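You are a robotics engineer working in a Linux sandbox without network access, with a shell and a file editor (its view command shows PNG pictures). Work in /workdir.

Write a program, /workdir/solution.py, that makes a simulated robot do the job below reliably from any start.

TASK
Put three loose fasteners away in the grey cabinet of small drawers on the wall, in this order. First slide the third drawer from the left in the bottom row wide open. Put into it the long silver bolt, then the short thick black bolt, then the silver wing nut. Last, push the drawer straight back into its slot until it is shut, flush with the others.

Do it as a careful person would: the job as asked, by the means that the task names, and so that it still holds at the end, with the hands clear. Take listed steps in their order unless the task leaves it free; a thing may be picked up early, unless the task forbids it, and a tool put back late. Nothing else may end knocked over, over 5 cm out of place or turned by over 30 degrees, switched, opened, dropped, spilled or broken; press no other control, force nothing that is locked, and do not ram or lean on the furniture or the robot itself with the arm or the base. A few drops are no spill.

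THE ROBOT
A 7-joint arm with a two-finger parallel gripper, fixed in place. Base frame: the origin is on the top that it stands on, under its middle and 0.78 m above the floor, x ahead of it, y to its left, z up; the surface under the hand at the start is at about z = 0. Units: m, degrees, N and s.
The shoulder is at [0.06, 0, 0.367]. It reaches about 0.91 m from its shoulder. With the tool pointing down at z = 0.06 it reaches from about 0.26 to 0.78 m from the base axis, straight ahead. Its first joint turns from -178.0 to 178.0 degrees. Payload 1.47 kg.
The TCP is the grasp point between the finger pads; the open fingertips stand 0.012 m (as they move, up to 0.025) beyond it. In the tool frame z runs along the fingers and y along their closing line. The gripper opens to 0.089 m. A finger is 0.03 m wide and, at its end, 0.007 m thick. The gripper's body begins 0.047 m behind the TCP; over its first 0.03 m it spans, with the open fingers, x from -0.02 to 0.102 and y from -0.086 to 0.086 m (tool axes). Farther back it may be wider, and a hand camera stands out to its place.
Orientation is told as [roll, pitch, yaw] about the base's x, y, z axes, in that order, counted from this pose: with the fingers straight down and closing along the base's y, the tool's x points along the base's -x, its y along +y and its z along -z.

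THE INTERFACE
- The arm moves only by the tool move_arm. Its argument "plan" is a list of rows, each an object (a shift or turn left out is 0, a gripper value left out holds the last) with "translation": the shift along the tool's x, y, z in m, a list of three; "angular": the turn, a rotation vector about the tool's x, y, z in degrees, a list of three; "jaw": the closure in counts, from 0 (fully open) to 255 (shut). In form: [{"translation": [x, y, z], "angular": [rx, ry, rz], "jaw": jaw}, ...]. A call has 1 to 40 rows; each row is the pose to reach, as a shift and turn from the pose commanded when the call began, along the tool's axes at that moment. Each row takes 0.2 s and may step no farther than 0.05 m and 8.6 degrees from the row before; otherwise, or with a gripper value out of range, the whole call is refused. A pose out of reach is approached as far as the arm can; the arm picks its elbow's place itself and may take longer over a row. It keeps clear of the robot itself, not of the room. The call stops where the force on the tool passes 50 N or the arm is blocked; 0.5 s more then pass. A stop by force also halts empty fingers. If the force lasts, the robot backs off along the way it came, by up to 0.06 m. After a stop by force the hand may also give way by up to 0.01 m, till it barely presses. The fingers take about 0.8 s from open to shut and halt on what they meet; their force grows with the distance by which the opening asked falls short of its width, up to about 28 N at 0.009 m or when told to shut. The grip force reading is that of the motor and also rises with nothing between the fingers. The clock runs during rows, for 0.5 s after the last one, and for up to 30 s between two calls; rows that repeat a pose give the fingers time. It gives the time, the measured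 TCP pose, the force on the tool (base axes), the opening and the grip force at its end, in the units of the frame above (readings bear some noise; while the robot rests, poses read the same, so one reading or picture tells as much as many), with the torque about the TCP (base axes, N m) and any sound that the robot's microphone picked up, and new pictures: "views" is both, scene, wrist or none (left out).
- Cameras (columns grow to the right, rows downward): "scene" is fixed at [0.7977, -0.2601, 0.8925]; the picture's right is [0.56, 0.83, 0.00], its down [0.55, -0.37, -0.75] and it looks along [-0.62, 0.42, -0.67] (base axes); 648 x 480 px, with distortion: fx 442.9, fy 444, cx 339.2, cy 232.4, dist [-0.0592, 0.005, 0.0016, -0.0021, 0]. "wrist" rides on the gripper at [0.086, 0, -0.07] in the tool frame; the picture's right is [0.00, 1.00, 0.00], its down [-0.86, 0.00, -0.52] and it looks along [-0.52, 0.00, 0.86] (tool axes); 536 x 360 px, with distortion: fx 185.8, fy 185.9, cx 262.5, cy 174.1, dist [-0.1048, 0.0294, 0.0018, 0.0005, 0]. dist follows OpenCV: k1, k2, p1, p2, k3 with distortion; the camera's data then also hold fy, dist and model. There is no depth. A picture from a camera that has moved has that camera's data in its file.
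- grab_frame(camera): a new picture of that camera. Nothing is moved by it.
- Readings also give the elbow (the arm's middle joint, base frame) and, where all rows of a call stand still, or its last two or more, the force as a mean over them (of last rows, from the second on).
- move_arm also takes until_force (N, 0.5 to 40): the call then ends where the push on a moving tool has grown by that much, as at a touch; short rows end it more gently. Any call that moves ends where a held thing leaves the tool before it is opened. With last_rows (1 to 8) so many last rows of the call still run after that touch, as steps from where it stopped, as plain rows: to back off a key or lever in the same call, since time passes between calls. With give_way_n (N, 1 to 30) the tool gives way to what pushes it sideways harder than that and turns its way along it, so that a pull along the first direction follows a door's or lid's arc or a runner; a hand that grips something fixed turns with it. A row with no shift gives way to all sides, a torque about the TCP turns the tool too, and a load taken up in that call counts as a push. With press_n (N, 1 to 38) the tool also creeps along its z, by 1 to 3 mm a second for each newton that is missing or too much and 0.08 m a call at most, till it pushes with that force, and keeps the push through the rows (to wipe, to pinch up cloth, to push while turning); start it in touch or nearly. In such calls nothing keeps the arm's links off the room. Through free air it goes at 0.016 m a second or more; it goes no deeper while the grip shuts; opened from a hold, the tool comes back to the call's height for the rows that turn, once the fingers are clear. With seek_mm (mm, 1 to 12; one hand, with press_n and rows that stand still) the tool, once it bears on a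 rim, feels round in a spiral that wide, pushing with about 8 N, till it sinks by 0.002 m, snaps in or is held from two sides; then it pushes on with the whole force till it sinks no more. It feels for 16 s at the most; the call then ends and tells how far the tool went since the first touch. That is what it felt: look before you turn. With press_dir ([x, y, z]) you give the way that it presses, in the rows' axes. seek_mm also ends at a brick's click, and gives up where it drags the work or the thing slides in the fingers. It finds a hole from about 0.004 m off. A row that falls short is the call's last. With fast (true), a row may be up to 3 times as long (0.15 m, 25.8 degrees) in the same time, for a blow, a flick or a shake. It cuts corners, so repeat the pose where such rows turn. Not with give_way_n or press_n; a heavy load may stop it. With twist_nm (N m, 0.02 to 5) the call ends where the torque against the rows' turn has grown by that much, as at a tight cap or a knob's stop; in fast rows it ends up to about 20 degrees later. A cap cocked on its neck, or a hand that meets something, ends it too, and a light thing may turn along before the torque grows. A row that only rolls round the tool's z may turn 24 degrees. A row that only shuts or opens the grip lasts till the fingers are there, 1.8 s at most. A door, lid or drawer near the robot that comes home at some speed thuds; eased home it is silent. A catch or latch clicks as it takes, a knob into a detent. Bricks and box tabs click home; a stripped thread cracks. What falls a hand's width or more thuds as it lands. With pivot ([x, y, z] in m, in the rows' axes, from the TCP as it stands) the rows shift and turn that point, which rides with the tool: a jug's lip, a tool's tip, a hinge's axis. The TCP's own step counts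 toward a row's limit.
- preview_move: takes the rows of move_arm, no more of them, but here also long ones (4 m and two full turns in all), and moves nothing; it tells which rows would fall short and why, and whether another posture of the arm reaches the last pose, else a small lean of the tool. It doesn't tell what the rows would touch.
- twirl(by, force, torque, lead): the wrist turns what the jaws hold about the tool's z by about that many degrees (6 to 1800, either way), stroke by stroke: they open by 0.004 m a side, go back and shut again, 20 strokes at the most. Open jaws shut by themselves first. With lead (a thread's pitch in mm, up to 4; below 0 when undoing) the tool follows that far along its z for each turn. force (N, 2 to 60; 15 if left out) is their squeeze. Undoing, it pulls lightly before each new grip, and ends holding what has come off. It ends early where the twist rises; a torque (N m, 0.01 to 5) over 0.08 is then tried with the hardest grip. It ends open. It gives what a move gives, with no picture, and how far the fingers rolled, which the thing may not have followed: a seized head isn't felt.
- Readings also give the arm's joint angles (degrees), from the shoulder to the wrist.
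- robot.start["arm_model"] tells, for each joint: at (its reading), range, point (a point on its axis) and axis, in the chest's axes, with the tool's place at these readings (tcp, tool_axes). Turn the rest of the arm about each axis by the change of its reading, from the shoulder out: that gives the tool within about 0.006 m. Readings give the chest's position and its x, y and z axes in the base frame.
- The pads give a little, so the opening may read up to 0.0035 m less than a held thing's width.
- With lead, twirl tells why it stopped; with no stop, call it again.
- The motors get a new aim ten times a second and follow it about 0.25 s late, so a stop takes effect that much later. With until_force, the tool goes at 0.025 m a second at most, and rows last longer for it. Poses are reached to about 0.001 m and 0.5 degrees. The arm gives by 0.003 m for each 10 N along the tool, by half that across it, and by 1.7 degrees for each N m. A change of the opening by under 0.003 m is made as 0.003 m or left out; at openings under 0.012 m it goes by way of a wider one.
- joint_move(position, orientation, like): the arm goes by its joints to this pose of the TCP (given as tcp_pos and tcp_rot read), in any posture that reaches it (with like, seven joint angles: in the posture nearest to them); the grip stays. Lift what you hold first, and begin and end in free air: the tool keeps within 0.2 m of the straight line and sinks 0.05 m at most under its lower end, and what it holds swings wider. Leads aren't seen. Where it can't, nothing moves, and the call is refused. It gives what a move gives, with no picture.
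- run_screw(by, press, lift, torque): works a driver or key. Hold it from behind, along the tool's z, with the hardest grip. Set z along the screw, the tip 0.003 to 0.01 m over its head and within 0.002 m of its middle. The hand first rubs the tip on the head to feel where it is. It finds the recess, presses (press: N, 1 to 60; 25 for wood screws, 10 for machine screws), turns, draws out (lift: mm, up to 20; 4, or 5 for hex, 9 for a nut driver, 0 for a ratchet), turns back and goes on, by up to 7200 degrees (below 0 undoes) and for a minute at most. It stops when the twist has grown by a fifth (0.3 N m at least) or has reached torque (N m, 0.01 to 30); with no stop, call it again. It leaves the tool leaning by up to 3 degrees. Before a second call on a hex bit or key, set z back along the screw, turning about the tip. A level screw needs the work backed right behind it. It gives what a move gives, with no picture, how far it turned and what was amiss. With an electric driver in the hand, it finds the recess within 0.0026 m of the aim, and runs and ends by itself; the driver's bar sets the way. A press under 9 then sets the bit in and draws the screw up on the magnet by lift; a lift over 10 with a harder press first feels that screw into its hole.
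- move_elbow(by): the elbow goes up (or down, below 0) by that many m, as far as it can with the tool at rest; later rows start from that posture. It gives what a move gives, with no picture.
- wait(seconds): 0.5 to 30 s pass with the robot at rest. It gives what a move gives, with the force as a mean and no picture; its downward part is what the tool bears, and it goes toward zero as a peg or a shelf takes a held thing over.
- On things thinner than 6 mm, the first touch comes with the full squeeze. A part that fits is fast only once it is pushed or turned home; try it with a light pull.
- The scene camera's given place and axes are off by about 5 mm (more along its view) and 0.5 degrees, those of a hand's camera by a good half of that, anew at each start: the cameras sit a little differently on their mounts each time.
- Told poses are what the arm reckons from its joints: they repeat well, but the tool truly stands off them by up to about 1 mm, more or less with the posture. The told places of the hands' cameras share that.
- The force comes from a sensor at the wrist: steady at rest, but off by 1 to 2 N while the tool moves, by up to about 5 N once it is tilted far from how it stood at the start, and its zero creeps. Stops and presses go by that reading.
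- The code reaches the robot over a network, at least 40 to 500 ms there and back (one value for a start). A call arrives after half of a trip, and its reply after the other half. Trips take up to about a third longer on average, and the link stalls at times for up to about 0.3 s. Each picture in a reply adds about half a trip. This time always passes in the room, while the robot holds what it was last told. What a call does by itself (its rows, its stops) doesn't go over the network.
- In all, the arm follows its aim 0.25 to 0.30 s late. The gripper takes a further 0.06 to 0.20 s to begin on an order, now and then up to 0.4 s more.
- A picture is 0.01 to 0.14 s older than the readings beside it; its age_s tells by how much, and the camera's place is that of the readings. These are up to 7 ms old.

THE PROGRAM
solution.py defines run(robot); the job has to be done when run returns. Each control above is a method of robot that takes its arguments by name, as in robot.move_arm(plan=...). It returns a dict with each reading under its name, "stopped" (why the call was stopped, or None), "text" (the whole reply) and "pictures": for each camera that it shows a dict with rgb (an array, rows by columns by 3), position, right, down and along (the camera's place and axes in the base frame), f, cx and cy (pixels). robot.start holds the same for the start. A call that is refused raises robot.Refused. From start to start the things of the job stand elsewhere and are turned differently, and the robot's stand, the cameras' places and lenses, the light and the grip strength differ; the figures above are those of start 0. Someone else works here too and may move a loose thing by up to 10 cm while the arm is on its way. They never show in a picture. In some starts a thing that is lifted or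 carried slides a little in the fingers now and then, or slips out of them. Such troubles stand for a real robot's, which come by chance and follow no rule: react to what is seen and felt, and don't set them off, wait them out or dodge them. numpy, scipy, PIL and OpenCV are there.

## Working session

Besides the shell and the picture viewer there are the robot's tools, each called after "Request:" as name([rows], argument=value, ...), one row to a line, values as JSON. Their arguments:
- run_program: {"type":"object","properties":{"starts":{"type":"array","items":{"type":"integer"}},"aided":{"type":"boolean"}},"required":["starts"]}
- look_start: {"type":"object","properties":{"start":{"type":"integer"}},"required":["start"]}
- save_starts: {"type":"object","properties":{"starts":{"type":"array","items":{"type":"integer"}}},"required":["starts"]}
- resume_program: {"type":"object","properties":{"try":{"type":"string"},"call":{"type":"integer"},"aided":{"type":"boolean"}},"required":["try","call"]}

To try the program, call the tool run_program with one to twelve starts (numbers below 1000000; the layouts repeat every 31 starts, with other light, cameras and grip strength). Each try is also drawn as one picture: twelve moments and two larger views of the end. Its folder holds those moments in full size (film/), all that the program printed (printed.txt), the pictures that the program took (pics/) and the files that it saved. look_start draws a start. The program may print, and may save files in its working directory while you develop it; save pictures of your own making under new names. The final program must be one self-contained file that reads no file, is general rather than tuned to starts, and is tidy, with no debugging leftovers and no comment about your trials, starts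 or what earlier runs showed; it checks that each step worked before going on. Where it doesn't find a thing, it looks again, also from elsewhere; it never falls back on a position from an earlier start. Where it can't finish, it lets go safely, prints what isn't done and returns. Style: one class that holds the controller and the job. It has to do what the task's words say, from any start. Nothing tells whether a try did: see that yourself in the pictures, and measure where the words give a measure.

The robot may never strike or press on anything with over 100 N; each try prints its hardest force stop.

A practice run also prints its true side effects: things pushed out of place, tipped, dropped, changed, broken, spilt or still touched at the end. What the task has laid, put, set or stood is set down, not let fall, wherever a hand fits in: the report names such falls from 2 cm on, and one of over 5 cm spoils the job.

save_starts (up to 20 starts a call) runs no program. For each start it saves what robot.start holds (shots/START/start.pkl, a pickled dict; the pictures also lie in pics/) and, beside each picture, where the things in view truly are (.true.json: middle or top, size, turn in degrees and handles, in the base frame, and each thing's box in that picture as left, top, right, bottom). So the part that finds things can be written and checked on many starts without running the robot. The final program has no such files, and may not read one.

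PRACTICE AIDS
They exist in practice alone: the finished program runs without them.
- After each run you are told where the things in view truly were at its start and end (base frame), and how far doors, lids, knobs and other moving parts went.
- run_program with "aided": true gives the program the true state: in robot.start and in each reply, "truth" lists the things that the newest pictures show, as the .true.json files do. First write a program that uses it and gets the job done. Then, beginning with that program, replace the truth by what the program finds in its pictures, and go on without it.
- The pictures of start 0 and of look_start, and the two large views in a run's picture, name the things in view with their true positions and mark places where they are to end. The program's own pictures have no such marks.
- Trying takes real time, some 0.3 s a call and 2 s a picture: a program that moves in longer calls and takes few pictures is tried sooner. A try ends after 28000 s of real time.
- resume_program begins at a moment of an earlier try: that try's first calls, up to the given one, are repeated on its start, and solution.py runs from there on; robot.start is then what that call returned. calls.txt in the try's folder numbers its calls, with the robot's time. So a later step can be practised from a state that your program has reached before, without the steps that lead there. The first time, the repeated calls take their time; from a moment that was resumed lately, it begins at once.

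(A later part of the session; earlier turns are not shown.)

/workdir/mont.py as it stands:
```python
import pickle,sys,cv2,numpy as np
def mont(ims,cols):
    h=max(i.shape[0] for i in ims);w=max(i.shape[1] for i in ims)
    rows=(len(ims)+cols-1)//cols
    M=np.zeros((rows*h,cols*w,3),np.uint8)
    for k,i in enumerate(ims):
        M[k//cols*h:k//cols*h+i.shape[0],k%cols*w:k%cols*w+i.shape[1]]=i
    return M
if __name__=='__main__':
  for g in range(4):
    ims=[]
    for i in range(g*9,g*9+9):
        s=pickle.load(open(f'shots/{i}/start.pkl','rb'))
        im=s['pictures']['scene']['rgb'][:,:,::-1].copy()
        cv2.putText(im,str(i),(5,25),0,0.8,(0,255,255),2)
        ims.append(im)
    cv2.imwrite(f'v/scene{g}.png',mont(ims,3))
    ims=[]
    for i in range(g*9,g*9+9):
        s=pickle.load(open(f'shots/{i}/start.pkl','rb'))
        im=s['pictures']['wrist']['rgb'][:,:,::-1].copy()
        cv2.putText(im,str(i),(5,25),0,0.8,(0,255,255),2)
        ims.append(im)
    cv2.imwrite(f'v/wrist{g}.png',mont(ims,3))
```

View /workdir/v/a.png

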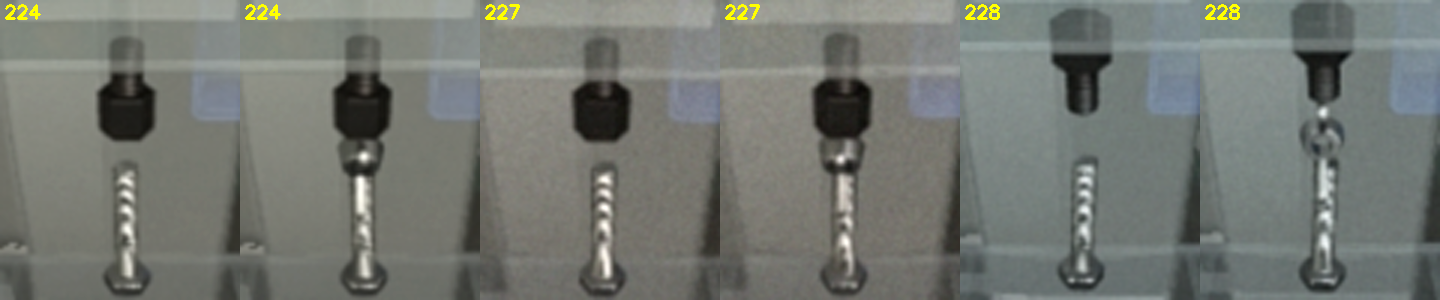

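Request:
run_program(starts=[229,230,231,232,233,234,236,240,245])

```text
start 229: the program ran to its end; ended at 262 s after 125 calls; force stops 0; side effects: none; picture: runs/040_start229/film.png
truly, at the start (base frame, m): bottom third small parts cabinet drawer middle [0.518, 0.601, 0.249], slid to 0.0 (shut 0.0, open 0.125); bolt middle [0.63, -0.048, 0.009], turned 24.0 degrees; black bolt middle [0.738, 0.011, 0.008], turned -17.0 degrees; wing nut middle [0.714, -0.073, 0.01], turned -22.0 degrees; drill lever middle [0.195, 0.336, 0.263], turned to -0.0 degrees (shut 0.0, open 72.0)
truly, at the end (base frame, m): bottom third small parts cabinet drawer middle [0.518, 0.601, 0.249], slid to 0.0 (shut 0.0, open 0.125); bottom third small parts cabinet drawer inside top [0.518, 0.602, 0.232], turned 0.0 degrees; black bolt middle [0.516, 0.567, 0.24], turned -90.0 degrees; wing nut middle [0.543, 0.584, 0.237], turned -103.0 degrees; second third small parts cabinet drawer middle [0.518, 0.601, 0.395], slid to 0.0 (shut 0.0, open 0.125); third third small parts cabinet drawer middle [0.518, 0.601, 0.322], slid to 0.0 (shut 0.0, open 0.125); bath lid middle [0.66, 0.492, 0.196], turned 0.0 degrees; second right small parts cabinet drawer middle [0.615, 0.601, 0.395], slid to 0.0 (shut 0.0, open 0.125); second second small parts cabinet drawer middle [0.421, 0.601, 0.395], slid to 0.0 (shut 0.0, open 0.125); third right small parts cabinet drawer middle [0.615, 0.601, 0.322], slid to 0.0 (shut 0.0, open 0.125); third second small parts cabinet drawer middle [0.421, 0.601, 0.322], slid to 0.0 (shut 0.0, open 0.125); top third small parts cabinet drawer middle [0.518, 0.601, 0.468], slid to 0.0 (shut 0.0, open 0.125); top right small parts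 cabinet drawer middle [0.615, 0.601, 0.468], slid to 0.0 (shut 0.0, open 0.125); top second small parts cabinet drawer middle [0.421, 0.601, 0.468], slid to 0.0 (shut 0.0, open 0.125); bottom right small parts cabinet drawer middle [0.615, 0.601, 0.249], slid to 0.0 (shut 0.0, open 0.125); bottom second small parts cabinet drawer middle [0.421, 0.601, 0.249], slid to 0.0 (shut 0.0, open 0.125)
truly, parts that move: bottom third small parts cabinet drawer slides from 0 (shut) to 125 (open) mm: 0 at the start, 0 to 124.8 on the way, 0 at the end; drill lever turns from 0 (shut) to 72 (open) degrees: -0 at the start, -0 to -0 on the way, -0 at the end; top left small parts cabinet drawer slides from 0 (shut) to 125 (open) mm: 0 at the start, 0 to 0 on the way, 0 at the end; top second small parts cabinet drawer slides from 0 (shut) to 125 (open) mm: 0 at the start, 0 to 0 on the way, 0 at the end; second left small parts cabinet drawer slides from 0 (shut) to 125 (open) mm: 0 at the start, 0 to 0 on the way, 0 at the end; second second small parts cabinet drawer slides from 0 (shut) to 125 (open) mm: 0 at the start, 0 to 0 on the way, 0 at the end; top third small parts cabinet drawer slides from 0 (shut) to 125 (open) mm: 0 at the start, 0 to 0 on the way, 0 at the end; second third small parts cabinet drawer slides from 0 (shut) to 125 (open) mm: 0 at the start, 0 to 0 on the way, 0 at the end

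start 230: the program ran to its end; ended at 224 s after 100 calls; force stops 0; side effects: none; picture: runs/040_start230/film.png
truly, at the start (base frame, m): bottom third small parts cabinet drawer middle [0.756, 0.094, 0.249], slid to 0.0 (shut 0.0, open 0.125); bolt middle [0.262, -0.235, 0.009], turned 131.0 degrees; bottom third small parts cabinet drawer inside top [0.757, 0.095, 0.232], turned -45.0 degrees; black bolt middle [0.256, -0.302, 0.008], turned 177.0 degrees; wing nut middle [0.354, -0.458, 0.01], turned 142.0 degrees; drill lever middle [0.34, 0.135, 0.263], turned to -0.0 degrees (shut 0.0, open 72.0); top second small parts cabinet drawer middle [0.688, 0.162, 0.468], slid to 0.0 (shut 0.0, open 0.125); top left small parts cabinet drawer middle [0.619, 0.231, 0.468], slid to 0.0 (shut 0.0, open 0.125); top third small parts cabinet drawer middle [0.756, 0.094, 0.468], slid to 0.0 (shut 0.0, open 0.125); second second small parts cabinet drawer middle [0.688, 0.162, 0.395], slid to 0.0 (shut 0.0, open 0.125); second left small parts cabinet drawer middle [0.619, 0.231, 0.395], slid to 0.0 (shut 0.0, open 0.125)
truly, at the end (base frame, m): bottom third small parts cabinet drawer middle [0.756, 0.094, 0.249], slid to 0.0 (shut 0.0, open 0.125); black bolt middle [0.736, 0.073, 0.24], turned -136.0 degrees; second third small parts cabinet drawer middle [0.756, 0.094, 0.395], slid to 0.0 (shut 0.0, open 0.125); third third small parts cabinet drawer middle [0.756, 0.094, 0.322], slid to 0.0 (shut 0.0, open 0.125); bath lid middle [0.779, -0.083, 0.196], turned -45.0 degrees; second second small parts cabinet drawer middle [0.688, 0.162, 0.395], slid to 0.0 (shut 0.0, open 0.125); third second small parts cabinet drawer middle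 [0.688, 0.162, 0.322], slid to 0.0 (shut 0.0, open 0.125); second right small parts cabinet drawer middle [0.825, 0.025, 0.395], slid to 0.0 (shut 0.0, open 0.125); third right small parts cabinet drawer middle [0.825, 0.025, 0.322], slid to 0.0 (shut 0.0, open 0.125); top third small parts cabinet drawer middle [0.756, 0.094, 0.468], slid to 0.0 (shut 0.0, open 0.125); top second small parts cabinet drawer middle [0.688, 0.162, 0.468], slid to 0.0 (shut 0.0, open 0.125); top right small parts cabinet drawer middle [0.825, 0.025, 0.468], slid to 0.0 (shut 0.0, open 0.125); bottom second small parts cabinet drawer middle [0.688, 0.162, 0.249], slid to 0.0 (shut 0.0, open 0.125); bottom right small parts cabinet drawer middle [0.825, 0.025, 0.249], slid to 0.0 (shut 0.0, open 0.125); second left small parts cabinet drawer middle [0.619, 0.231, 0.395], slid to 0.0 (shut 0.0, open 0.125); third left small parts cabinet drawer middle [0.619, 0.231, 0.322], slid to 0.0 (shut 0.0, open 0.125)
truly, parts that move: bottom third small parts cabinet drawer slides from 0 (shut) to 125 (open) mm: 0 at the start, 0 to 124.8 on the way, 0 at the end; drill lever turns from 0 (shut) to 72 (open) degrees: -0 at the start, -0 to -0 on the way, -0 at the end; top second small parts cabinet drawer slides from 0 (shut) to 125 (open) mm: 0 at the start, 0 to 0 on the way, 0 at the end; top left small parts cabinet drawer slides from 0 (shut) to 125 (open) mm: 0 at the start, 0 to 0 on the way, 0 at the end; top third small parts cabinet drawer slides from 0 (shut) to 125 (open) mm: 0 at the start, 0 to 0 on the way, 0 at the end; second second small parts cabinet drawer slides from 0 (shut) to 125 (open) mm: 0 at the start, 0 to 0 on the way, 0 at the end; second left small parts cabinet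 drawer slides from 0 (shut) to 125 (open) mm: 0 at the start, 0 to 0 on the way, 0 at the end; second third small parts cabinet drawer slides from 0 (shut) to 125 (open) mm: 0 at the start, 0 to 0 on the way, 0 at the end

start 231: the program ran to its end; ended at 228 s after 97 calls; force stops 0; side effects: none; picture: runs/040_start231/film.png
truly, at the start (base frame, m): bottom third small parts cabinet drawer middle [0.792, 0.059, 0.249], slid to 0.0 (shut 0.0, open 0.125); bolt middle [0.274, -0.155, 0.009], turned -15.0 degrees; black bolt middle [0.504, -0.514, 0.008], turned -52.0 degrees; wing nut middle [0.464, -0.448, 0.01], turned -107.0 degrees; drill lever middle [0.375, 0.099, 0.263], turned to -0.0 degrees (shut 0.0, open 72.0); top left small parts cabinet drawer middle [0.654, 0.196, 0.468], slid to 0.0 (shut 0.0, open 0.125); drill switch middle [0.346, 0.134, 0.192], turned to 0.0 degrees (shut 0.0, open 24.0); second left small parts cabinet drawer middle [0.654, 0.196, 0.395], slid to 0.0 (shut 0.0, open 0.125); top second small parts cabinet drawer middle [0.723, 0.127, 0.468], slid to 0.0 (shut 0.0, open 0.125); drill quill middle [0.368, 0.156, 0.168], slid to -0.0 (shut 0.0, open 0.036); third left small parts cabinet drawer middle [0.654, 0.196, 0.322], slid to 0.0 (shut 0.0, open 0.125); second second small parts cabinet drawer middle [0.723, 0.127, 0.395], slid to 0.0 (shut 0.0, open 0.125); third second small parts cabinet drawer middle [0.723, 0.127, 0.322], slid to 0.0 (shut 0.0, open 0.125); drill chuck middle [0.368, 0.156, 0.117], turned to 0.0 degrees (shut 0.0, open 360.0); bottom left small parts cabinet drawer middle [0.654, 0.196, 0.249], slid to 0.0 (shut 0.0, open 0.125); top third small parts cabinet drawer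 middle [0.792, 0.059, 0.468], slid to 0.0 (shut 0.0, open 0.125)
truly, at the end (base frame, m): bottom third small parts cabinet drawer middle [0.792, 0.059, 0.249], slid to 0.0 (shut 0.0, open 0.125); black bolt middle [0.771, 0.038, 0.24], turned -135.0 degrees; second third small parts cabinet drawer middle [0.792, 0.059, 0.395], slid to 0.0 (shut 0.0, open 0.125); third third small parts cabinet drawer middle [0.792, 0.059, 0.322], slid to 0.0 (shut 0.0, open 0.125); bath lid middle [0.815, -0.118, 0.196], turned -45.0 degrees; second right small parts cabinet drawer middle [0.86, -0.01, 0.395], slid to 0.0 (shut 0.0, open 0.125); second second small parts cabinet drawer middle [0.723, 0.127, 0.395], slid to 0.0 (shut 0.0, open 0.125); third right small parts cabinet drawer middle [0.86, -0.01, 0.322], slid to 0.0 (shut 0.0, open 0.125); third second small parts cabinet drawer middle [0.723, 0.127, 0.322], slid to 0.0 (shut 0.0, open 0.125); top third small parts cabinet drawer middle [0.792, 0.059, 0.468], slid to 0.0 (shut 0.0, open 0.125); top right small parts cabinet drawer middle [0.86, -0.01, 0.468], slid to 0.0 (shut 0.0, open 0.125); top second small parts cabinet drawer middle [0.723, 0.127, 0.468], slid to 0.0 (shut 0.0, open 0.125); bottom right small parts cabinet drawer middle [0.86, -0.01, 0.249], slid to 0.0 (shut 0.0, open 0.125); bottom second small parts cabinet drawer middle [0.723, 0.127, 0.249], slid to 0.0 (shut 0.0, open 0.125); second left small parts cabinet drawer middle [0.654, 0.196, 0.395], slid to 0.0 (shut 0.0, open 0.125); third left small parts cabinet drawer middle [0.654, 0.196, 0.322], slid to 0.0 (shut 0.0, open 0.125)
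truly, parts that move: bottom third small parts cabinet drawer slides from 0 (shut) to 125 (open) mm: 0 at the start, 0 to 124.8 on the way, 0 at the end; drill lever turns from 0 (shut) to 72 (open) degrees: -0 at the start, -0 to -0 on the way, -0 at the end; top left small parts cabinet drawer slides from 0 (shut) to 125 (open) mm: 0 at the start, 0 to 0 on the way, 0 at the end; drill switch turns from 0 (shut) to 24 (open) degrees: 0 at the start, 0 to 0 on the way, 0 at the end; second left small parts cabinet drawer slides from 0 (shut) to 125 (open) mm: 0 at the start, 0 to 0 on the way, 0 at the end; top second small parts cabinet drawer slides from 0 (shut) to 125 (open) mm: 0 at the start, 0 to 0 on the way, 0 at the end; drill quill slides from 0 (shut) to 36 (open) mm: -0 at the start, -0 to -0 on the way, -0 at the end; third left small parts cabinet drawer slides from 0 (shut) to 125 (open) mm: 0 at the start, 0 to 0 on the way, 0 at the end

start 232: the program ran to its end; ended at 228 s after 97 calls; force stops 0; side effects: none; picture: runs/040_start232/film.png
truly, at the start (base frame, m): bottom third small parts cabinet drawer middle [0.419, 0.601, 0.249], slid to 0.0 (shut 0.0, open 0.125); bolt middle [0.47, -0.058, 0.009], turned -31.0 degrees; bottom third small parts cabinet drawer inside top [0.419, 0.602, 0.232], turned 0.0 degrees; black bolt middle [0.487, 0.089, 0.008], turned 167.0 degrees; wing nut middle [0.688, -0.041, 0.01], turned 34.0 degrees; top left small parts cabinet drawer middle [0.225, 0.601, 0.468], slid to 0.0 (shut 0.0, open 0.125); top second small parts cabinet drawer middle [0.321, 0.601, 0.468], slid to 0.0 (shut 0.0, open 0.125); second left small parts cabinet drawer middle [0.225, 0.601, 0.395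], slid to 0.0 (shut 0.0, open 0.125); drill lever middle [0.095, 0.336, 0.263], turned to -0.0 degrees (shut 0.0, open 72.0); second second small parts cabinet drawer middle [0.321, 0.601, 0.395], slid to 0.0 (shut 0.0, open 0.125); top third small parts cabinet drawer middle [0.419, 0.601, 0.468], slid to 0.0 (shut 0.0, open 0.125); third left small parts cabinet drawer middle [0.225, 0.601, 0.322], slid to 0.0 (shut 0.0, open 0.125); third second small parts cabinet drawer middle [0.321, 0.601, 0.322], slid to 0.0 (shut 0.0, open 0.125); second third small parts cabinet drawer middle [0.419, 0.601, 0.395], slid to 0.0 (shut 0.0, open 0.125); drill switch middle [0.05, 0.339, 0.192], turned to 0.0 degrees (shut 0.0, open 24.0); bottom left small parts cabinet drawer middle [0.225, 0.601, 0.249], slid to 0.0 (shut 0.0, open 0.125)
truly, at the end (base frame, m): bottom third small parts cabinet drawer middle [0.419, 0.601, 0.249], slid to 0.0 (shut 0.0, open 0.125); bottom third small parts cabinet drawer inside top [0.419, 0.602, 0.232], turned 0.0 degrees; black bolt middle [0.418, 0.566, 0.24], turned 91.0 degrees; wing nut middle [0.444, 0.589, 0.237], turned 95.0 degrees; second third small parts cabinet drawer middle [0.419, 0.601, 0.395], slid to 0.0 (shut 0.0, open 0.125); third third small parts cabinet drawer middle [0.419, 0.601, 0.322], slid to 0.0 (shut 0.0, open 0.125); bath lid middle [0.56, 0.492, 0.196], turned 0.0 degrees; second right small parts cabinet drawer middle [0.516, 0.601, 0.395], slid to 0.0 (shut 0.0, open 0.125); third right small parts cabinet drawer middle [0.516, 0.601, 0.322], slid to 0.0 (shut 0.0, open 0.125); second second small parts cabinet drawer middle [0.321, 0.601, 0.395], slid to 0.0 (shut 0.0, open 0.125); third second small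 parts cabinet drawer middle [0.321, 0.601, 0.322], slid to 0.0 (shut 0.0, open 0.125); top third small parts cabinet drawer middle [0.419, 0.601, 0.468], slid to 0.0 (shut 0.0, open 0.125); top right small parts cabinet drawer middle [0.516, 0.601, 0.468], slid to 0.0 (shut 0.0, open 0.125); top second small parts cabinet drawer middle [0.321, 0.601, 0.468], slid to 0.0 (shut 0.0, open 0.125); bottom right small parts cabinet drawer middle [0.516, 0.601, 0.249], slid to 0.0 (shut 0.0, open 0.125); bottom second small parts cabinet drawer middle [0.321, 0.601, 0.249], slid to 0.0 (shut 0.0, open 0.125)
truly, parts that move: bottom third small parts cabinet drawer slides from 0 (shut) to 125 (open) mm: 0 at the start, 0 to 124.8 on the way, 0 at the end; top left small parts cabinet drawer slides from 0 (shut) to 125 (open) mm: 0 at the start, 0 to 0 on the way, 0 at the end; top second small parts cabinet drawer slides from 0 (shut) to 125 (open) mm: 0 at the start, 0 to 0 on the way, 0 at the end; second left small parts cabinet drawer slides from 0 (shut) to 125 (open) mm: 0 at the start, 0 to 0 on the way, 0 at the end; drill lever turns from 0 (shut) to 72 (open) degrees: -0 at the start, -0 to -0 on the way, -0 at the end; second second small parts cabinet drawer slides from 0 (shut) to 125 (open) mm: 0 at the start, 0 to 0 on the way, 0 at the end; top third small parts cabinet drawer slides from 0 (shut) to 125 (open) mm: 0 at the start, 0 to 0 on the way, 0 at the end; third left small parts cabinet drawer slides from 0 (shut) to 125 (open) mm: 0 at the start, 0 to 0 on the way, 0 at the end

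start 233: the program ran to its end; ended at 341 s after 151 calls; force stops 0; side effects: none; picture: runs/040_start233/film.png
truly, at the start (base frame, m): bottom third small parts cabinet drawer middle [0.756, 0.094, 0.249], slid to 0.0 (shut 0.0, open 0.125); bolt middle [0.381, -0.476, 0.009], turned -101.0 degrees; black bolt middle [0.235, -0.336, 0.008], turned 112.0 degrees; wing nut middle [0.431, -0.234, 0.01], turned -12.0 degrees; top left small parts cabinet drawer middle [0.619, 0.231, 0.468], slid to 0.0 (shut 0.0, open 0.125); drill lever middle [0.34, 0.135, 0.263], turned to -0.0 degrees (shut 0.0, open 72.0); top second small parts cabinet drawer middle [0.688, 0.162, 0.468], slid to 0.0 (shut 0.0, open 0.125); second left small parts cabinet drawer middle [0.619, 0.231, 0.395], slid to 0.0 (shut 0.0, open 0.125); second second small parts cabinet drawer middle [0.688, 0.162, 0.395], slid to 0.0 (shut 0.0, open 0.125); top third small parts cabinet drawer middle [0.756, 0.094, 0.468], slid to 0.0 (shut 0.0, open 0.125); third left small parts cabinet drawer middle [0.619, 0.231, 0.322], slid to 0.0 (shut 0.0, open 0.125); second third small parts cabinet drawer middle [0.756, 0.094, 0.395], slid to 0.0 (shut 0.0, open 0.125); third second small parts cabinet drawer middle [0.688, 0.162, 0.322], slid to 0.0 (shut 0.0, open 0.125); drill switch middle [0.31, 0.169, 0.192], turned to 0.0 degrees (shut 0.0, open 24.0); top right small parts cabinet drawer middle [0.825, 0.025, 0.468], slid to 0.0 (shut 0.0, open 0.125)
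truly, at the end (base frame, m): bottom third small parts cabinet drawer middle [0.756, 0.094, 0.249], slid to 0.0 (shut 0.0, open 0.125); bottom third small parts cabinet drawer inside top [0.757, 0.095, 0.232], turned -45.0 degrees; black bolt middle [0.734, 0.072, 0.24], turned 46.0 degrees; second third small parts cabinet drawer middle [0.756, 0.094, 0.395], slid to 0.0 (shut 0.0, open 0.125); third third small parts cabinet drawer middle [0.756, 0.094, 0.322], slid to 0.0 (shut 0.0, open 0.125); bath lid middle [0.779, -0.083, 0.196], turned -45.0 degrees; second second small parts cabinet drawer middle [0.688, 0.162, 0.395], slid to 0.0 (shut 0.0, open 0.125); second right small parts cabinet drawer middle [0.825, 0.025, 0.395], slid to 0.0 (shut 0.0, open 0.125); third second small parts cabinet drawer middle [0.688, 0.162, 0.322], slid to 0.0 (shut 0.0, open 0.125); third right small parts cabinet drawer middle [0.825, 0.025, 0.322], slid to 0.0 (shut 0.0, open 0.125); top third small parts cabinet drawer middle [0.756, 0.094, 0.468], slid to 0.0 (shut 0.0, open 0.125); top second small parts cabinet drawer middle [0.688, 0.162, 0.468], slid to 0.0 (shut 0.0, open 0.125); top right small parts cabinet drawer middle [0.825, 0.025, 0.468], slid to 0.0 (shut 0.0, open 0.125); bottom second small parts cabinet drawer middle [0.688, 0.162, 0.249], slid to 0.0 (shut 0.0, open 0.125); bottom right small parts cabinet drawer middle [0.825, 0.025, 0.249], slid to 0.0 (shut 0.0, open 0.125); second left small parts cabinet drawer middle [0.619, 0.231, 0.395], slid to 0.0 (shut 0.0, open 0.125)
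truly, parts that move: bottom third small parts cabinet drawer slides from 0 (shut) to 125 (open) mm: 0 at the start, 0 to 124.8 on the way, 0 at the end; top left small parts cabinet drawer slides from 0 (shut) to 125 (open) mm: 0 at the start, 0 to 0 on the way, 0 at the end; drill lever turns from 0 (shut) to 72 (open) degrees: -0 at the start, -0 to -0 on the way, -0 at the end; top second small parts cabinet drawer slides from 0 (shut) to 125 (open) mm: 0 at the start, 0 to 0 on the way, 0 at the end; second left small parts cabinet drawer slides from 0 (shut) to 125 (open) mm: 0 at the start, 0 to 0 on the way, 0 at the end; second second small parts cabinet drawer slides from 0 (shut) to 125 (open) mm: 0 at the start, 0 to 0 on the way, 0 at the end; top third small parts cabinet drawer slides from 0 (shut) to 125 (open) mm: 0 at the start, 0 to 0 on the way, 0 at the end; third left small parts cabinet drawer slides from 0 (shut) to 125 (open) mm: 0 at the start, 0 to 0 on the way, 0 at the end

start 234: the program ran to its end; ended at 320 s after 133 calls; force stops 0; side effects: none; picture: runs/040_start234/film.png
truly, at the start (base frame, m): bottom third small parts cabinet drawer middle [0.419, 0.601, 0.249], slid to 0.0 (shut 0.0, open 0.125); bolt middle [0.35, -0.063, 0.009], turned -5.0 degrees; bottom third small parts cabinet drawer inside top [0.419, 0.602, 0.232], turned 0.0 degrees; black bolt middle [0.656, -0.072, 0.008], turned -28.0 degrees; wing nut middle [0.638, 0.11, 0.01], turned 3.0 degrees; top second small parts cabinet drawer middle [0.321, 0.601, 0.468], slid to 0.0 (shut 0.0, open 0.125); top left small parts cabinet drawer middle [0.225, 0.601, 0.468], slid to 0.0 (shut 0.0, open 0.125); top third small parts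 cabinet drawer middle [0.419, 0.601, 0.468], slid to 0.0 (shut 0.0, open 0.125); second second small parts cabinet drawer middle [0.321, 0.601, 0.395], slid to 0.0 (shut 0.0, open 0.125); drill lever middle [0.095, 0.336, 0.263], turned to -0.0 degrees (shut 0.0, open 72.0); second left small parts cabinet drawer middle [0.225, 0.601, 0.395], slid to 0.0 (shut 0.0, open 0.125); second third small parts cabinet drawer middle [0.419, 0.601, 0.395], slid to 0.0 (shut 0.0, open 0.125); top right small parts cabinet drawer middle [0.516, 0.601, 0.468], slid to 0.0 (shut 0.0, open 0.125); third second small parts cabinet drawer middle [0.321, 0.601, 0.322], slid to 0.0 (shut 0.0, open 0.125); third left small parts cabinet drawer middle [0.225, 0.601, 0.322], slid to 0.0 (shut 0.0, open 0.125); second right small parts cabinet drawer middle [0.516, 0.601, 0.395], slid to 0.0 (shut 0.0, open 0.125)
truly, at the end (base frame, m): bottom third small parts cabinet drawer middle [0.419, 0.601, 0.249], slid to 0.0 (shut 0.0, open 0.125); bottom third small parts cabinet drawer inside top [0.419, 0.602, 0.232], turned 0.0 degrees; black bolt middle [0.413, 0.578, 0.24], turned -103.0 degrees; second third small parts cabinet drawer middle [0.419, 0.601, 0.395], slid to 0.0 (shut 0.0, open 0.125); third third small parts cabinet drawer middle [0.419, 0.601, 0.322], slid to 0.0 (shut 0.0, open 0.125); bath lid middle [0.56, 0.492, 0.196], turned 0.0 degrees; second second small parts cabinet drawer middle [0.321, 0.601, 0.395], slid to 0.0 (shut 0.0, open 0.125); third second small parts cabinet drawer middle [0.321, 0.601, 0.322], slid to 0.0 (shut 0.0, open 0.125); second right small parts cabinet drawer middle [0.516, 0.601, 0.395], slid to 0.0 (shut 0.0, open 0.125); third right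 small parts cabinet drawer middle [0.516, 0.601, 0.322], slid to 0.0 (shut 0.0, open 0.125); top third small parts cabinet drawer middle [0.419, 0.601, 0.468], slid to 0.0 (shut 0.0, open 0.125); top second small parts cabinet drawer middle [0.321, 0.601, 0.468], slid to 0.0 (shut 0.0, open 0.125); top right small parts cabinet drawer middle [0.516, 0.601, 0.468], slid to 0.0 (shut 0.0, open 0.125); bottom second small parts cabinet drawer middle [0.321, 0.601, 0.249], slid to 0.0 (shut 0.0, open 0.125); bottom right small parts cabinet drawer middle [0.516, 0.601, 0.249], slid to 0.0 (shut 0.0, open 0.125); second left small parts cabinet drawer middle [0.225, 0.601, 0.395], slid to 0.0 (shut 0.0, open 0.125)
truly, parts that move: bottom third small parts cabinet drawer slides from 0 (shut) to 125 (open) mm: 0 at the start, 0 to 124.8 on the way, 0 at the end; top second small parts cabinet drawer slides from 0 (shut) to 125 (open) mm: 0 at the start, 0 to 0 on the way, 0 at the end; top left small parts cabinet drawer slides from 0 (shut) to 125 (open) mm: 0 at the start, 0 to 0 on the way, 0 at the end; top third small parts cabinet drawer slides from 0 (shut) to 125 (open) mm: 0 at the start, 0 to 0 on the way, 0 at the end; second second small parts cabinet drawer slides from 0 (shut) to 125 (open) mm: 0 at the start, 0 to 0 on the way, 0 at the end; drill lever turns from 0 (shut) to 72 (open) degrees: -0 at the start, -0 to -0 on the way, -0 at the end; second left small parts cabinet drawer slides from 0 (shut) to 125 (open) mm: 0 at the start, 0 to 0 on the way, 0 at the end; second third small parts cabinet drawer slides from 0 (shut) to 125 (open) mm: 0 at the start, 0 to 0 on the way, 0 at the end

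start 236: the program ran to its end; ended at 246 s after 110 calls; force stops 0; side effects: none; picture: runs/040_start236/film.png
truly, at the start (base frame, m): bottom third small parts cabinet drawer middle [0.685, 0.094, 0.249], slid to 0.0 (shut 0.0, open 0.125); bolt middle [0.347, -0.504, 0.009], turned 58.0 degrees; bottom third small parts cabinet drawer inside top [0.687, 0.095, 0.232], turned -45.0 degrees; black bolt middle [0.278, -0.294, 0.008], turned -19.0 degrees; wing nut middle [0.361, -0.415, 0.01], turned 125.0 degrees
truly, at the end (base frame, m): bottom third small parts cabinet drawer middle [0.685, 0.094, 0.249], slid to 0.0 (shut 0.0, open 0.125); bottom third small parts cabinet drawer inside top [0.687, 0.095, 0.232], turned -45.0 degrees; black bolt middle [0.661, 0.07, 0.24], turned 47.0 degrees; wing nut middle [0.687, 0.063, 0.237], turned 5.0 degrees; second third small parts cabinet drawer middle [0.685, 0.094, 0.395], slid to 0.0 (shut 0.0, open 0.125); third third small parts cabinet drawer middle [0.685, 0.094, 0.322], slid to 0.0 (shut 0.0, open 0.125); bath lid middle [0.709, -0.083, 0.196], turned -45.0 degrees; second second small parts cabinet drawer middle [0.617, 0.162, 0.395], slid to 0.0 (shut 0.0, open 0.125); second right small parts cabinet drawer middle [0.754, 0.025, 0.395], slid to 0.0 (shut 0.0, open 0.125); third second small parts cabinet drawer middle [0.617, 0.162, 0.322], slid to 0.0 (shut 0.0, open 0.125); third right small parts cabinet drawer middle [0.754, 0.025, 0.322], slid to 0.0 (shut 0.0, open 0.125); top third small parts cabinet drawer middle [0.685, 0.094, 0.468], slid to 0.0 (shut 0.0, open 0.125); top second small parts cabinet drawer middle [0.617, 0.162, 0.468], slid to 0.0 (shut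 0.0, open 0.125); top right small parts cabinet drawer middle [0.754, 0.025, 0.468], slid to 0.0 (shut 0.0, open 0.125); bottom second small parts cabinet drawer middle [0.617, 0.162, 0.249], slid to 0.0 (shut 0.0, open 0.125); bottom right small parts cabinet drawer middle [0.754, 0.025, 0.249], slid to 0.0 (shut 0.0, open 0.125)
truly, parts that move: bottom third small parts cabinet drawer slides from 0 (shut) to 125 (open) mm: 0 at the start, 0 to 124.6 on the way, 0 at the end; top left small parts cabinet drawer slides from 0 (shut) to 125 (open) mm: 0 at the start, 0 to 0 on the way, 0 at the end; top second small parts cabinet drawer slides from 0 (shut) to 125 (open) mm: 0 at the start, 0 to 0 on the way, 0 at the end; top third small parts cabinet drawer slides from 0 (shut) to 125 (open) mm: 0 at the start, 0 to 0 on the way, 0 at the end; second left small parts cabinet drawer slides from 0 (shut) to 125 (open) mm: 0 at the start, 0 to 0 on the way, 0 at the end; second second small parts cabinet drawer slides from 0 (shut) to 125 (open) mm: 0 at the start, 0 to 0 on the way, 0 at the end; second third small parts cabinet drawer slides from 0 (shut) to 125 (open) mm: 0 at the start, 0 to 0 on the way, 0 at the end; third left small parts cabinet drawer slides from 0 (shut) to 125 (open) mm: 0 at the start, 0 to 0 on the way, 0 at the end

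start 240: the program ran to its end; ended at 238 s after 99 calls; force stops 0; side effects: none; picture: runs/040_start240/film.png
truly, at the start (base frame, m): bottom third small parts cabinet drawer middle [0.468, 0.601, 0.249], slid to 0.0 (shut 0.0, open 0.125); bolt middle [0.503, -0.003, 0.009], turned 84.0 degrees; black bolt middle [0.363, 0.011, 0.008], turned -144.0 degrees; wing nut middle [0.579, -0.082, 0.01], turned 133.0 degrees; drill lever middle [0.145, 0.336, 0.263], turned to -0.0 degrees (shut 0.0, open 72.0); top left small parts cabinet drawer middle [0.274, 0.601, 0.468], slid to 0.0 (shut 0.0, open 0.125); second left small parts cabinet drawer middle [0.274, 0.601, 0.395], slid to 0.0 (shut 0.0, open 0.125); top second small parts cabinet drawer middle [0.371, 0.601, 0.468], slid to 0.0 (shut 0.0, open 0.125); drill switch middle [0.1, 0.339, 0.192], turned to 0.0 degrees (shut 0.0, open 24.0); third left small parts cabinet drawer middle [0.274, 0.601, 0.322], slid to 0.0 (shut 0.0, open 0.125); second second small parts cabinet drawer middle [0.371, 0.601, 0.395], slid to 0.0 (shut 0.0, open 0.125); drill quill middle [0.1, 0.37, 0.168], slid to -0.0 (shut 0.0, open 0.036); third second small parts cabinet drawer middle [0.371, 0.601, 0.322], slid to 0.0 (shut 0.0, open 0.125); bottom left small parts cabinet drawer middle [0.274, 0.601, 0.249], slid to 0.0 (shut 0.0, open 0.125); top third small parts cabinet drawer middle [0.468, 0.601, 0.468], slid to 0.0 (shut 0.0, open 0.125); drill chuck middle [0.1, 0.37, 0.117], turned to 0.0 degrees (shut 0.0, open 360.0)
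truly, at the end (base frame, m): bottom third small parts cabinet drawer middle [0.468, 0.601, 0.249], slid to 0.0 (shut 0.0, open 0.125); bottom third small parts cabinet drawer inside top [0.468, 0.602, 0.232], turned 0.0 degrees; black bolt middle [0.463, 0.568, 0.24], turned -89.0 degrees; wing nut middle [0.482, 0.591, 0.242], turned -170.0 degrees; second third small parts cabinet drawer middle [0.468, 0.601, 0.395], slid to 0.0 (shut 0.0, open 0.125); third third small parts cabinet drawer middle [0.468, 0.601, 0.322], slid to 0.0 (shut 0.0, open 0.125); bath lid middle [0.61, 0.492, 0.196], turned 0.0 degrees; second right small parts cabinet drawer middle [0.565, 0.601, 0.395], slid to 0.0 (shut 0.0, open 0.125); second second small parts cabinet drawer middle [0.371, 0.601, 0.395], slid to 0.0 (shut 0.0, open 0.125); third right small parts cabinet drawer middle [0.565, 0.601, 0.322], slid to 0.0 (shut 0.0, open 0.125); third second small parts cabinet drawer middle [0.371, 0.601, 0.322], slid to 0.0 (shut 0.0, open 0.125); top third small parts cabinet drawer middle [0.468, 0.601, 0.468], slid to 0.0 (shut 0.0, open 0.125); top right small parts cabinet drawer middle [0.565, 0.601, 0.468], slid to 0.0 (shut 0.0, open 0.125); top second small parts cabinet drawer middle [0.371, 0.601, 0.468], slid to 0.0 (shut 0.0, open 0.125); bottom right small parts cabinet drawer middle [0.565, 0.601, 0.249], slid to 0.0 (shut 0.0, open 0.125); bottom second small parts cabinet drawer middle [0.371, 0.601, 0.249], slid to 0.0 (shut 0.0, open 0.125)
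truly, parts that move: bottom third small parts cabinet drawer slides from 0 (shut) to 125 (open) mm: 0 at the start, 0 to 124.8 on the way, 0 at the end; drill lever turns from 0 (shut) to 72 (open) degrees: -0 at the start, -0 to -0 on the way, -0 at the end; top left small parts cabinet drawer slides from 0 (shut) to 125 (open) mm: 0 at the start, 0 to 0 on the way, 0 at the end; second left small parts cabinet drawer slides from 0 (shut) to 125 (open) mm: 0 at the start, 0 to 0 on the way, 0 at the end; top second small parts cabinet drawer slides from 0 (shut) to 125 (open) mm: 0 at the start, 0 to 0 on the way, 0 at the end; drill switch turns from 0 (shut) to 24 (open) degrees: 0 at the start, 0 to 0 on the way, 0 at the end; third left small parts cabinet drawer slides from 0 (shut) to 125 (open) mm: 0 at the start, 0 to 0 on the way, 0 at the end; second second small parts cabinet drawer slides from 0 (shut) to 125 (open) mm: 0 at the start, 0 to 0 on the way, 0 at the end

start 245: the program ran to its end; ended at 238 s after 112 calls; force stops 0; side effects: none; picture: runs/040_start245/film.png
truly, at the start (base frame, m): bottom third small parts cabinet drawer middle [0.721, 0.059, 0.249], slid to 0.0 (shut 0.0, open 0.125); bolt middle [0.236, -0.278, 0.009], turned -114.0 degrees; black bolt middle [0.506, -0.503, 0.008], turned -170.0 degrees; wing nut middle [0.388, -0.247, 0.01], turned 83.0 degrees; top left small parts cabinet drawer middle [0.584, 0.196, 0.468], slid to 0.0 (shut 0.0, open 0.125); top second small parts cabinet drawer middle [0.652, 0.127, 0.468], slid to 0.0 (shut 0.0, open 0.125); second left small parts cabinet drawer middle [0.584, 0.196, 0.395], slid to 0.0 (shut 0.0, open 0.125); second second small parts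 cabinet drawer middle [0.652, 0.127, 0.395], slid to 0.0 (shut 0.0, open 0.125); top third small parts cabinet drawer middle [0.721, 0.059, 0.468], slid to 0.0 (shut 0.0, open 0.125); drill lever middle [0.305, 0.099, 0.263], turned to -0.0 degrees (shut 0.0, open 72.0); third left small parts cabinet drawer middle [0.584, 0.196, 0.322], slid to 0.0 (shut 0.0, open 0.125); second third small parts cabinet drawer middle [0.721, 0.059, 0.395], slid to 0.0 (shut 0.0, open 0.125); third second small parts cabinet drawer middle [0.652, 0.127, 0.322], slid to 0.0 (shut 0.0, open 0.125); third third small parts cabinet drawer middle [0.721, 0.059, 0.322], slid to 0.0 (shut 0.0, open 0.125); top right small parts cabinet drawer middle [0.789, -0.01, 0.468], slid to 0.0 (shut 0.0, open 0.125); bottom left small parts cabinet drawer middle [0.584, 0.196, 0.249], slid to 0.0 (shut 0.0, open 0.125)
truly, at the end (base frame, m): bottom third small parts cabinet drawer middle [0.721, 0.059, 0.249], slid to 0.0 (shut 0.0, open 0.125); bottom third small parts cabinet drawer inside top [0.722, 0.06, 0.232], turned -45.0 degrees; black bolt middle [0.7, 0.04, 0.24], turned -135.0 degrees; wing nut middle [0.724, 0.047, 0.243], turned -45.0 degrees; second third small parts cabinet drawer middle [0.721, 0.059, 0.395], slid to 0.0 (shut 0.0, open 0.125); third third small parts cabinet drawer middle [0.721, 0.059, 0.322], slid to 0.0 (shut 0.0, open 0.125); bath lid middle [0.744, -0.118, 0.196], turned -45.0 degrees; second second small parts cabinet drawer middle [0.652, 0.127, 0.395], slid to 0.0 (shut 0.0, open 0.125); third second small parts cabinet drawer middle [0.652, 0.127, 0.322], slid to 0.0 (shut 0.0, open 0.125); second right small parts cabinet drawer middle [0.789, -0.01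, 0.395], slid to 0.0 (shut 0.0, open 0.125); third right small parts cabinet drawer middle [0.789, -0.01, 0.322], slid to 0.0 (shut 0.0, open 0.125); top third small parts cabinet drawer middle [0.721, 0.059, 0.468], slid to 0.0 (shut 0.0, open 0.125); top second small parts cabinet drawer middle [0.652, 0.127, 0.468], slid to 0.0 (shut 0.0, open 0.125); top right small parts cabinet drawer middle [0.789, -0.01, 0.468], slid to 0.0 (shut 0.0, open 0.125); bottom second small parts cabinet drawer middle [0.652, 0.127, 0.249], slid to 0.0 (shut 0.0, open 0.125); bottom right small parts cabinet drawer middle [0.789, -0.01, 0.249], slid to 0.0 (shut 0.0, open 0.125)
truly, parts that move: bottom third small parts cabinet drawer slides from 0 (shut) to 125 (open) mm: 0 at the start, 0 to 124.8 on the way, 0 at the end; top left small parts cabinet drawer slides from 0 (shut) to 125 (open) mm: 0 at the start, 0 to 0 on the way, 0 at the end; top second small parts cabinet drawer slides from 0 (shut) to 125 (open) mm: 0 at the start, 0 to 0 on the way, 0 at the end; second left small parts cabinet drawer slides from 0 (shut) to 125 (open) mm: 0 at the start, 0 to 0 on the way, 0 at the end; second second small parts cabinet drawer slides from 0 (shut) to 125 (open) mm: 0 at the start, 0 to 0 on the way, 0 at the end; top third small parts cabinet drawer slides from 0 (shut) to 125 (open) mm: 0 at the start, 0 to 0 on the way, 0 at the end; drill lever turns from 0 (shut) to 72 (open) degrees: -0 at the start, -0 to -0 on the way, -0 at the end; third left small parts cabinet drawer slides from 0 (shut) to 125 (open) mm: 0 at the start, 0 to 0 on the way, 0 at the end
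```

```bash
cd /workdir && python3 chk.py 040; for s in 229 230 231 232 233 234 236 240 245; do echo "== $s"; cat runs/040_start$s/printed.txt; done; cat chk.py; cat t54.py
```

```text
040_start229 drawer looks 4 picks (call:moves,next) 35:8j 48:13g 69:13g 90:10j 105:13g
040_start230 drawer looks 4 picks (call:moves,next) 38:13g 59:13g 80:13g
040_start231 drawer looks 4 picks (call:moves,next) 35:13g 56:13g 77:13g
040_start232 drawer looks 4 picks (call:moves,next) 35:13g 56:13g 77:13g
040_start233 drawer looks 4 picks (call:moves,next) 38:7j 50:7j 62:7j 74:8j 87:13g 108:15g 131:13g
040_start234 drawer looks 4 picks (call:moves,next) 35:7j 47:7j 59:7j 71:13g 92:13g 113:13g
040_start236 drawer looks 4 picks (call:moves,next) 35:13g 56:13g 77:8j 90:13g
040_start240 drawer looks 4 picks (call:moves,next) 38:13g 59:13g 80:12g
040_start245 drawer looks 4 picks (call:moves,next) 37:13g 58:13g 79:8j 92:13g
== 229
== 230
== 231
== 232
== 233
== 234
== 236
== 240
== 245
import sys,glob,json,cv2,numpy as np
from mont import mont
ims=[]
for run in sorted(glob.glob('runs/%s_*'%sys.argv[1])):
    if "Stopped" in open(run+"/printed.txt").read(): print(run,open(run+"/printed.txt").read())
    J=sorted(glob.glob(run+'/pics/*_wrist.json')); last=json.load(open(J[-1]))
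    D=[j for j in J if np.linalg.norm(np.subtract(json.load(open(j))['position'],last['position']))<.005]
    a=cv2.imread(D[-1][:-4]+'png')[70:230,192:332]; a=cv2.resize(a,None,fx=2,fy=2,interpolation=cv2.INTER_CUBIC)
    a=(a*(130/np.percentile(a,70))).clip(0,255).astype(np.uint8)
    cv2.putText(a,run.split('start')[1],(4,18),0,.6,(0,255,255),2); ims.append(a)
    C=[l.split() for l in open(run+'/calls.txt')]
    pv=[i for i,c in enumerate(C) if c[-1]=='preview_move']
    tries=[]
    for i in pv:
        n=0
        while C[i+1+n][-1]=='move_arm': n+=1
        if n: tries.append('%d:%d%s'%(i+1,n,C[i+1+n][-1][0]))
    print(run[5:],'drawer looks',len(D),'picks (call:moves,next)',*tries)
cv2.imwrite('v/a.png',mont(ims,5))
import sys,glob,json,cv2,numpy as np
from mont import mont
ims=[]
for s in sys.argv[2:]:
    run='runs/%s_start%s'%(sys.argv[1],s)
    J=sorted(glob.glob(run+'/pics/*_wrist.json')); last=json.load(open(J[-1]))
    D=[j for j in J if np.linalg.norm(np.subtract(json.load(open(j))['position'],last['position']))<.005]
    for d in D[-2:]:
        a=cv2.imread(d[:-4]+'png')[105:205,222:302]; a=cv2.resize(a,None,fx=3,fy=3,interpolation=cv2.INTER_CUBIC)
        a=(a*(130/np.percentile(a,70))).clip(0,255).astype(np.uint8); cv2.putText(a,s,(4,18),0,.6,(0,255,255),2); ims.append(a)
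cv2.imwrite('v/a.png',mont(ims,6))
```

View /workdir/v/a.png

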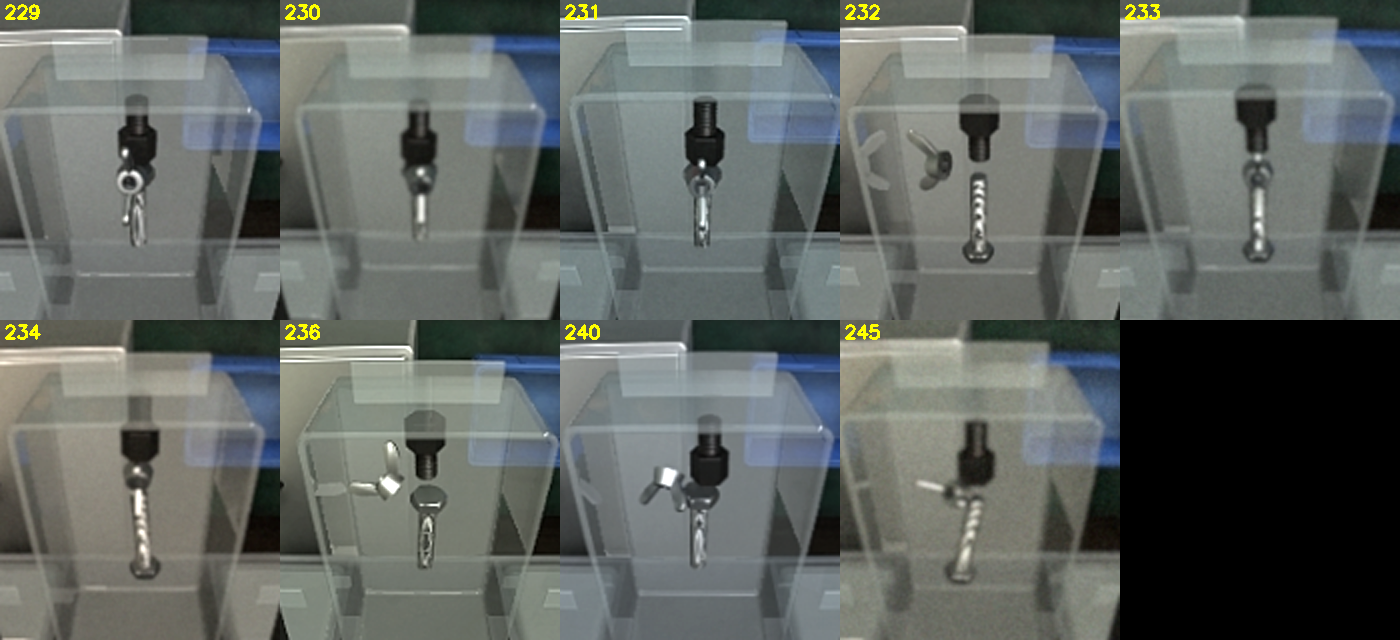

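```bash
cd /workdir && python3 t54.py 040 230 231 233 234; grep -n "def " solution.py; sed -n 34,90p runs/040_start233/calls.txt
```

```text
69:    def __init__(self, robot):
89:    def pos(self):
93:    def rot(self):
98:    def joints(self):
102:    def width(self):
106:    def holding(self):
110:    def shoulder(self):
116:    def turn(axis, angle):
119:    def downward(self, heading, lean=(0.0, 0.0)):
124:    def facing(self, pitch=10):
128:    def forward(self, joints):
139:    def inverse(self, pos, rot, joints):
152:    def posture(self, pos, rot):
163:    def wrap(angle):
168:    def jaw(self, opening):
171:    def grip(self, opening):
174:    def rows(self, places, turns):
179:    def move(self, *poses, step=0.035, opening=None, **guards):
199:    def touch(self, *poses, step=0.002, force=3):
204:    def shift(self, x=0.0, y=0.0, z=0.0, **options):
207:    def swing(self, pos, rot, joints=None):
223:    def require(condition, trouble):
229:    def look(self, camera='wrist', hide_fingers=False):
245:    def level_view(view, image, corner, column_step, row_step, size):
251:    def top_view(self, view, corner, size):
255:    def match_grid(self, view, yaws, centre, across, depth, cell=24, thicken=1):
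269:        def groove(before, middle, after):
297:    def set_frame(self, yaw, place):
303:    def rise(self):
310:    def turn_aloft(self, azimuth):
315:    def find_cabinet(self):
317:        def search(*cameras):
334:    def face_drawer(self):
349:    def tab_pose(self, y):
352:    def pinches_tab(self):
355:    def open_drawer(self):
382:    def shut_drawer(self):
396:    def over_drawer(self, y=-0.24, z=0.345, tilt=8):
399:    def drawer_gain(self):
412:    def disc(size):
416:    def solids(name):
418:        def ring(radius, corners):
429:    def silhouette(self, name, heading, eye):
441:    def novelty(self, top, earlier):
452:    def bench_colour(image):
456:    def contrast(self, top, name):
462:    def relief(self, view, name, corner, size):
473:    def fit(self, view, name, near):
479:        def match(heading):
505:    def under_plate(self, place):
509:    def doubts(self, place):
512:    def spot(self, view, name, area, least=0.6):
531:    def survey(self, places):
539:    def search(self, name, places, area, least=0.6):
544:    def search_changes(self, name):
560:    def look_closely(self, name, place):
567:    def leaning(self, pos, heading, tilt):
574:    def easy(self, pos, rot):
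578:    def above(self, pos, heading, distance=0.1):
584:    def plate_clearance(self, pos, rot):
590:    def surroundings(self, name, seen):
608:    def grasp_cost(self, grasp, seen, occupied, nearness):
628:    def holds(kind):
637:    def grasps(self, name, seen):
654:    def short_of(grasp, distance):
657:    def hover(self, grasp):
661:    def close_to(self, pos, rot):
664:    def choices(self, name, seen, nearest_first):
670:    def in_reach(self, grasp):
676:    def approach(self, name):
700:    def descend(self, grasp, opening=None):
714:    def lift(self, grasp):
724:    def pick(self, name, grasp):
740:    def carry(self, pos, rot):
759:    def set_down(self, y, tilt):
776:    def put_back(self, grasp):
787:    def put_away(self, name):
812:    def prepare(self):
821:    def let_go(self):
829:    def run(self):
843:def run(robot):
34 82.7 s joint_move
35 82.9 s grab_frame
36 87.7 s joint_move
37 87.9 s grab_frame
38 89.8 s preview_move
39 91.2 s move_arm
40 96.1 s move_arm
41 99.1 s move_arm
42 100.5 s move_arm
43 102.0 s move_arm
44 104.2 s move_arm
45 106.2 s move_arm
46 108.6 s joint_move
47 108.8 s grab_frame
48 113.4 s joint_move
49 113.6 s grab_frame
50 115.3 s preview_move
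51 116.8 s move_arm
52 121.4 s move_arm
53 124.4 s move_arm
54 125.8 s move_arm
55 127.3 s move_arm
56 129.3 s move_arm
57 131.2 s move_arm
58 132.5 s joint_move
59 132.7 s grab_frame
60 138.1 s joint_move
61 138.2 s grab_frame
62 140.0 s preview_move
63 141.4 s move_arm
64 146.1 s move_arm
65 149.2 s move_arm
66 150.6 s move_arm
67 151.9 s move_arm
68 153.8 s move_arm
69 155.7 s move_arm
70 157.8 s joint_move
71 158.0 s grab_frame
72 163.2 s joint_move
73 163.3 s grab_frame
74 165.6 s preview_move
75 167.1 s move_arm
76 171.8 s move_arm
77 174.8 s move_arm
78 176.3 s move_arm
79 178.5 s move_arm
80 181.0 s move_arm
81 183.1 s move_arm
82 184.8 s move_arm
83 186.6 s joint_move
84 186.8 s grab_frame
85 190.9 s joint_move
86 191.1 s grab_frame
87 193.1 s preview_move
88 194.6 s move_arm
89 199.6 s move_arm
90 202.5 s move_arm
```

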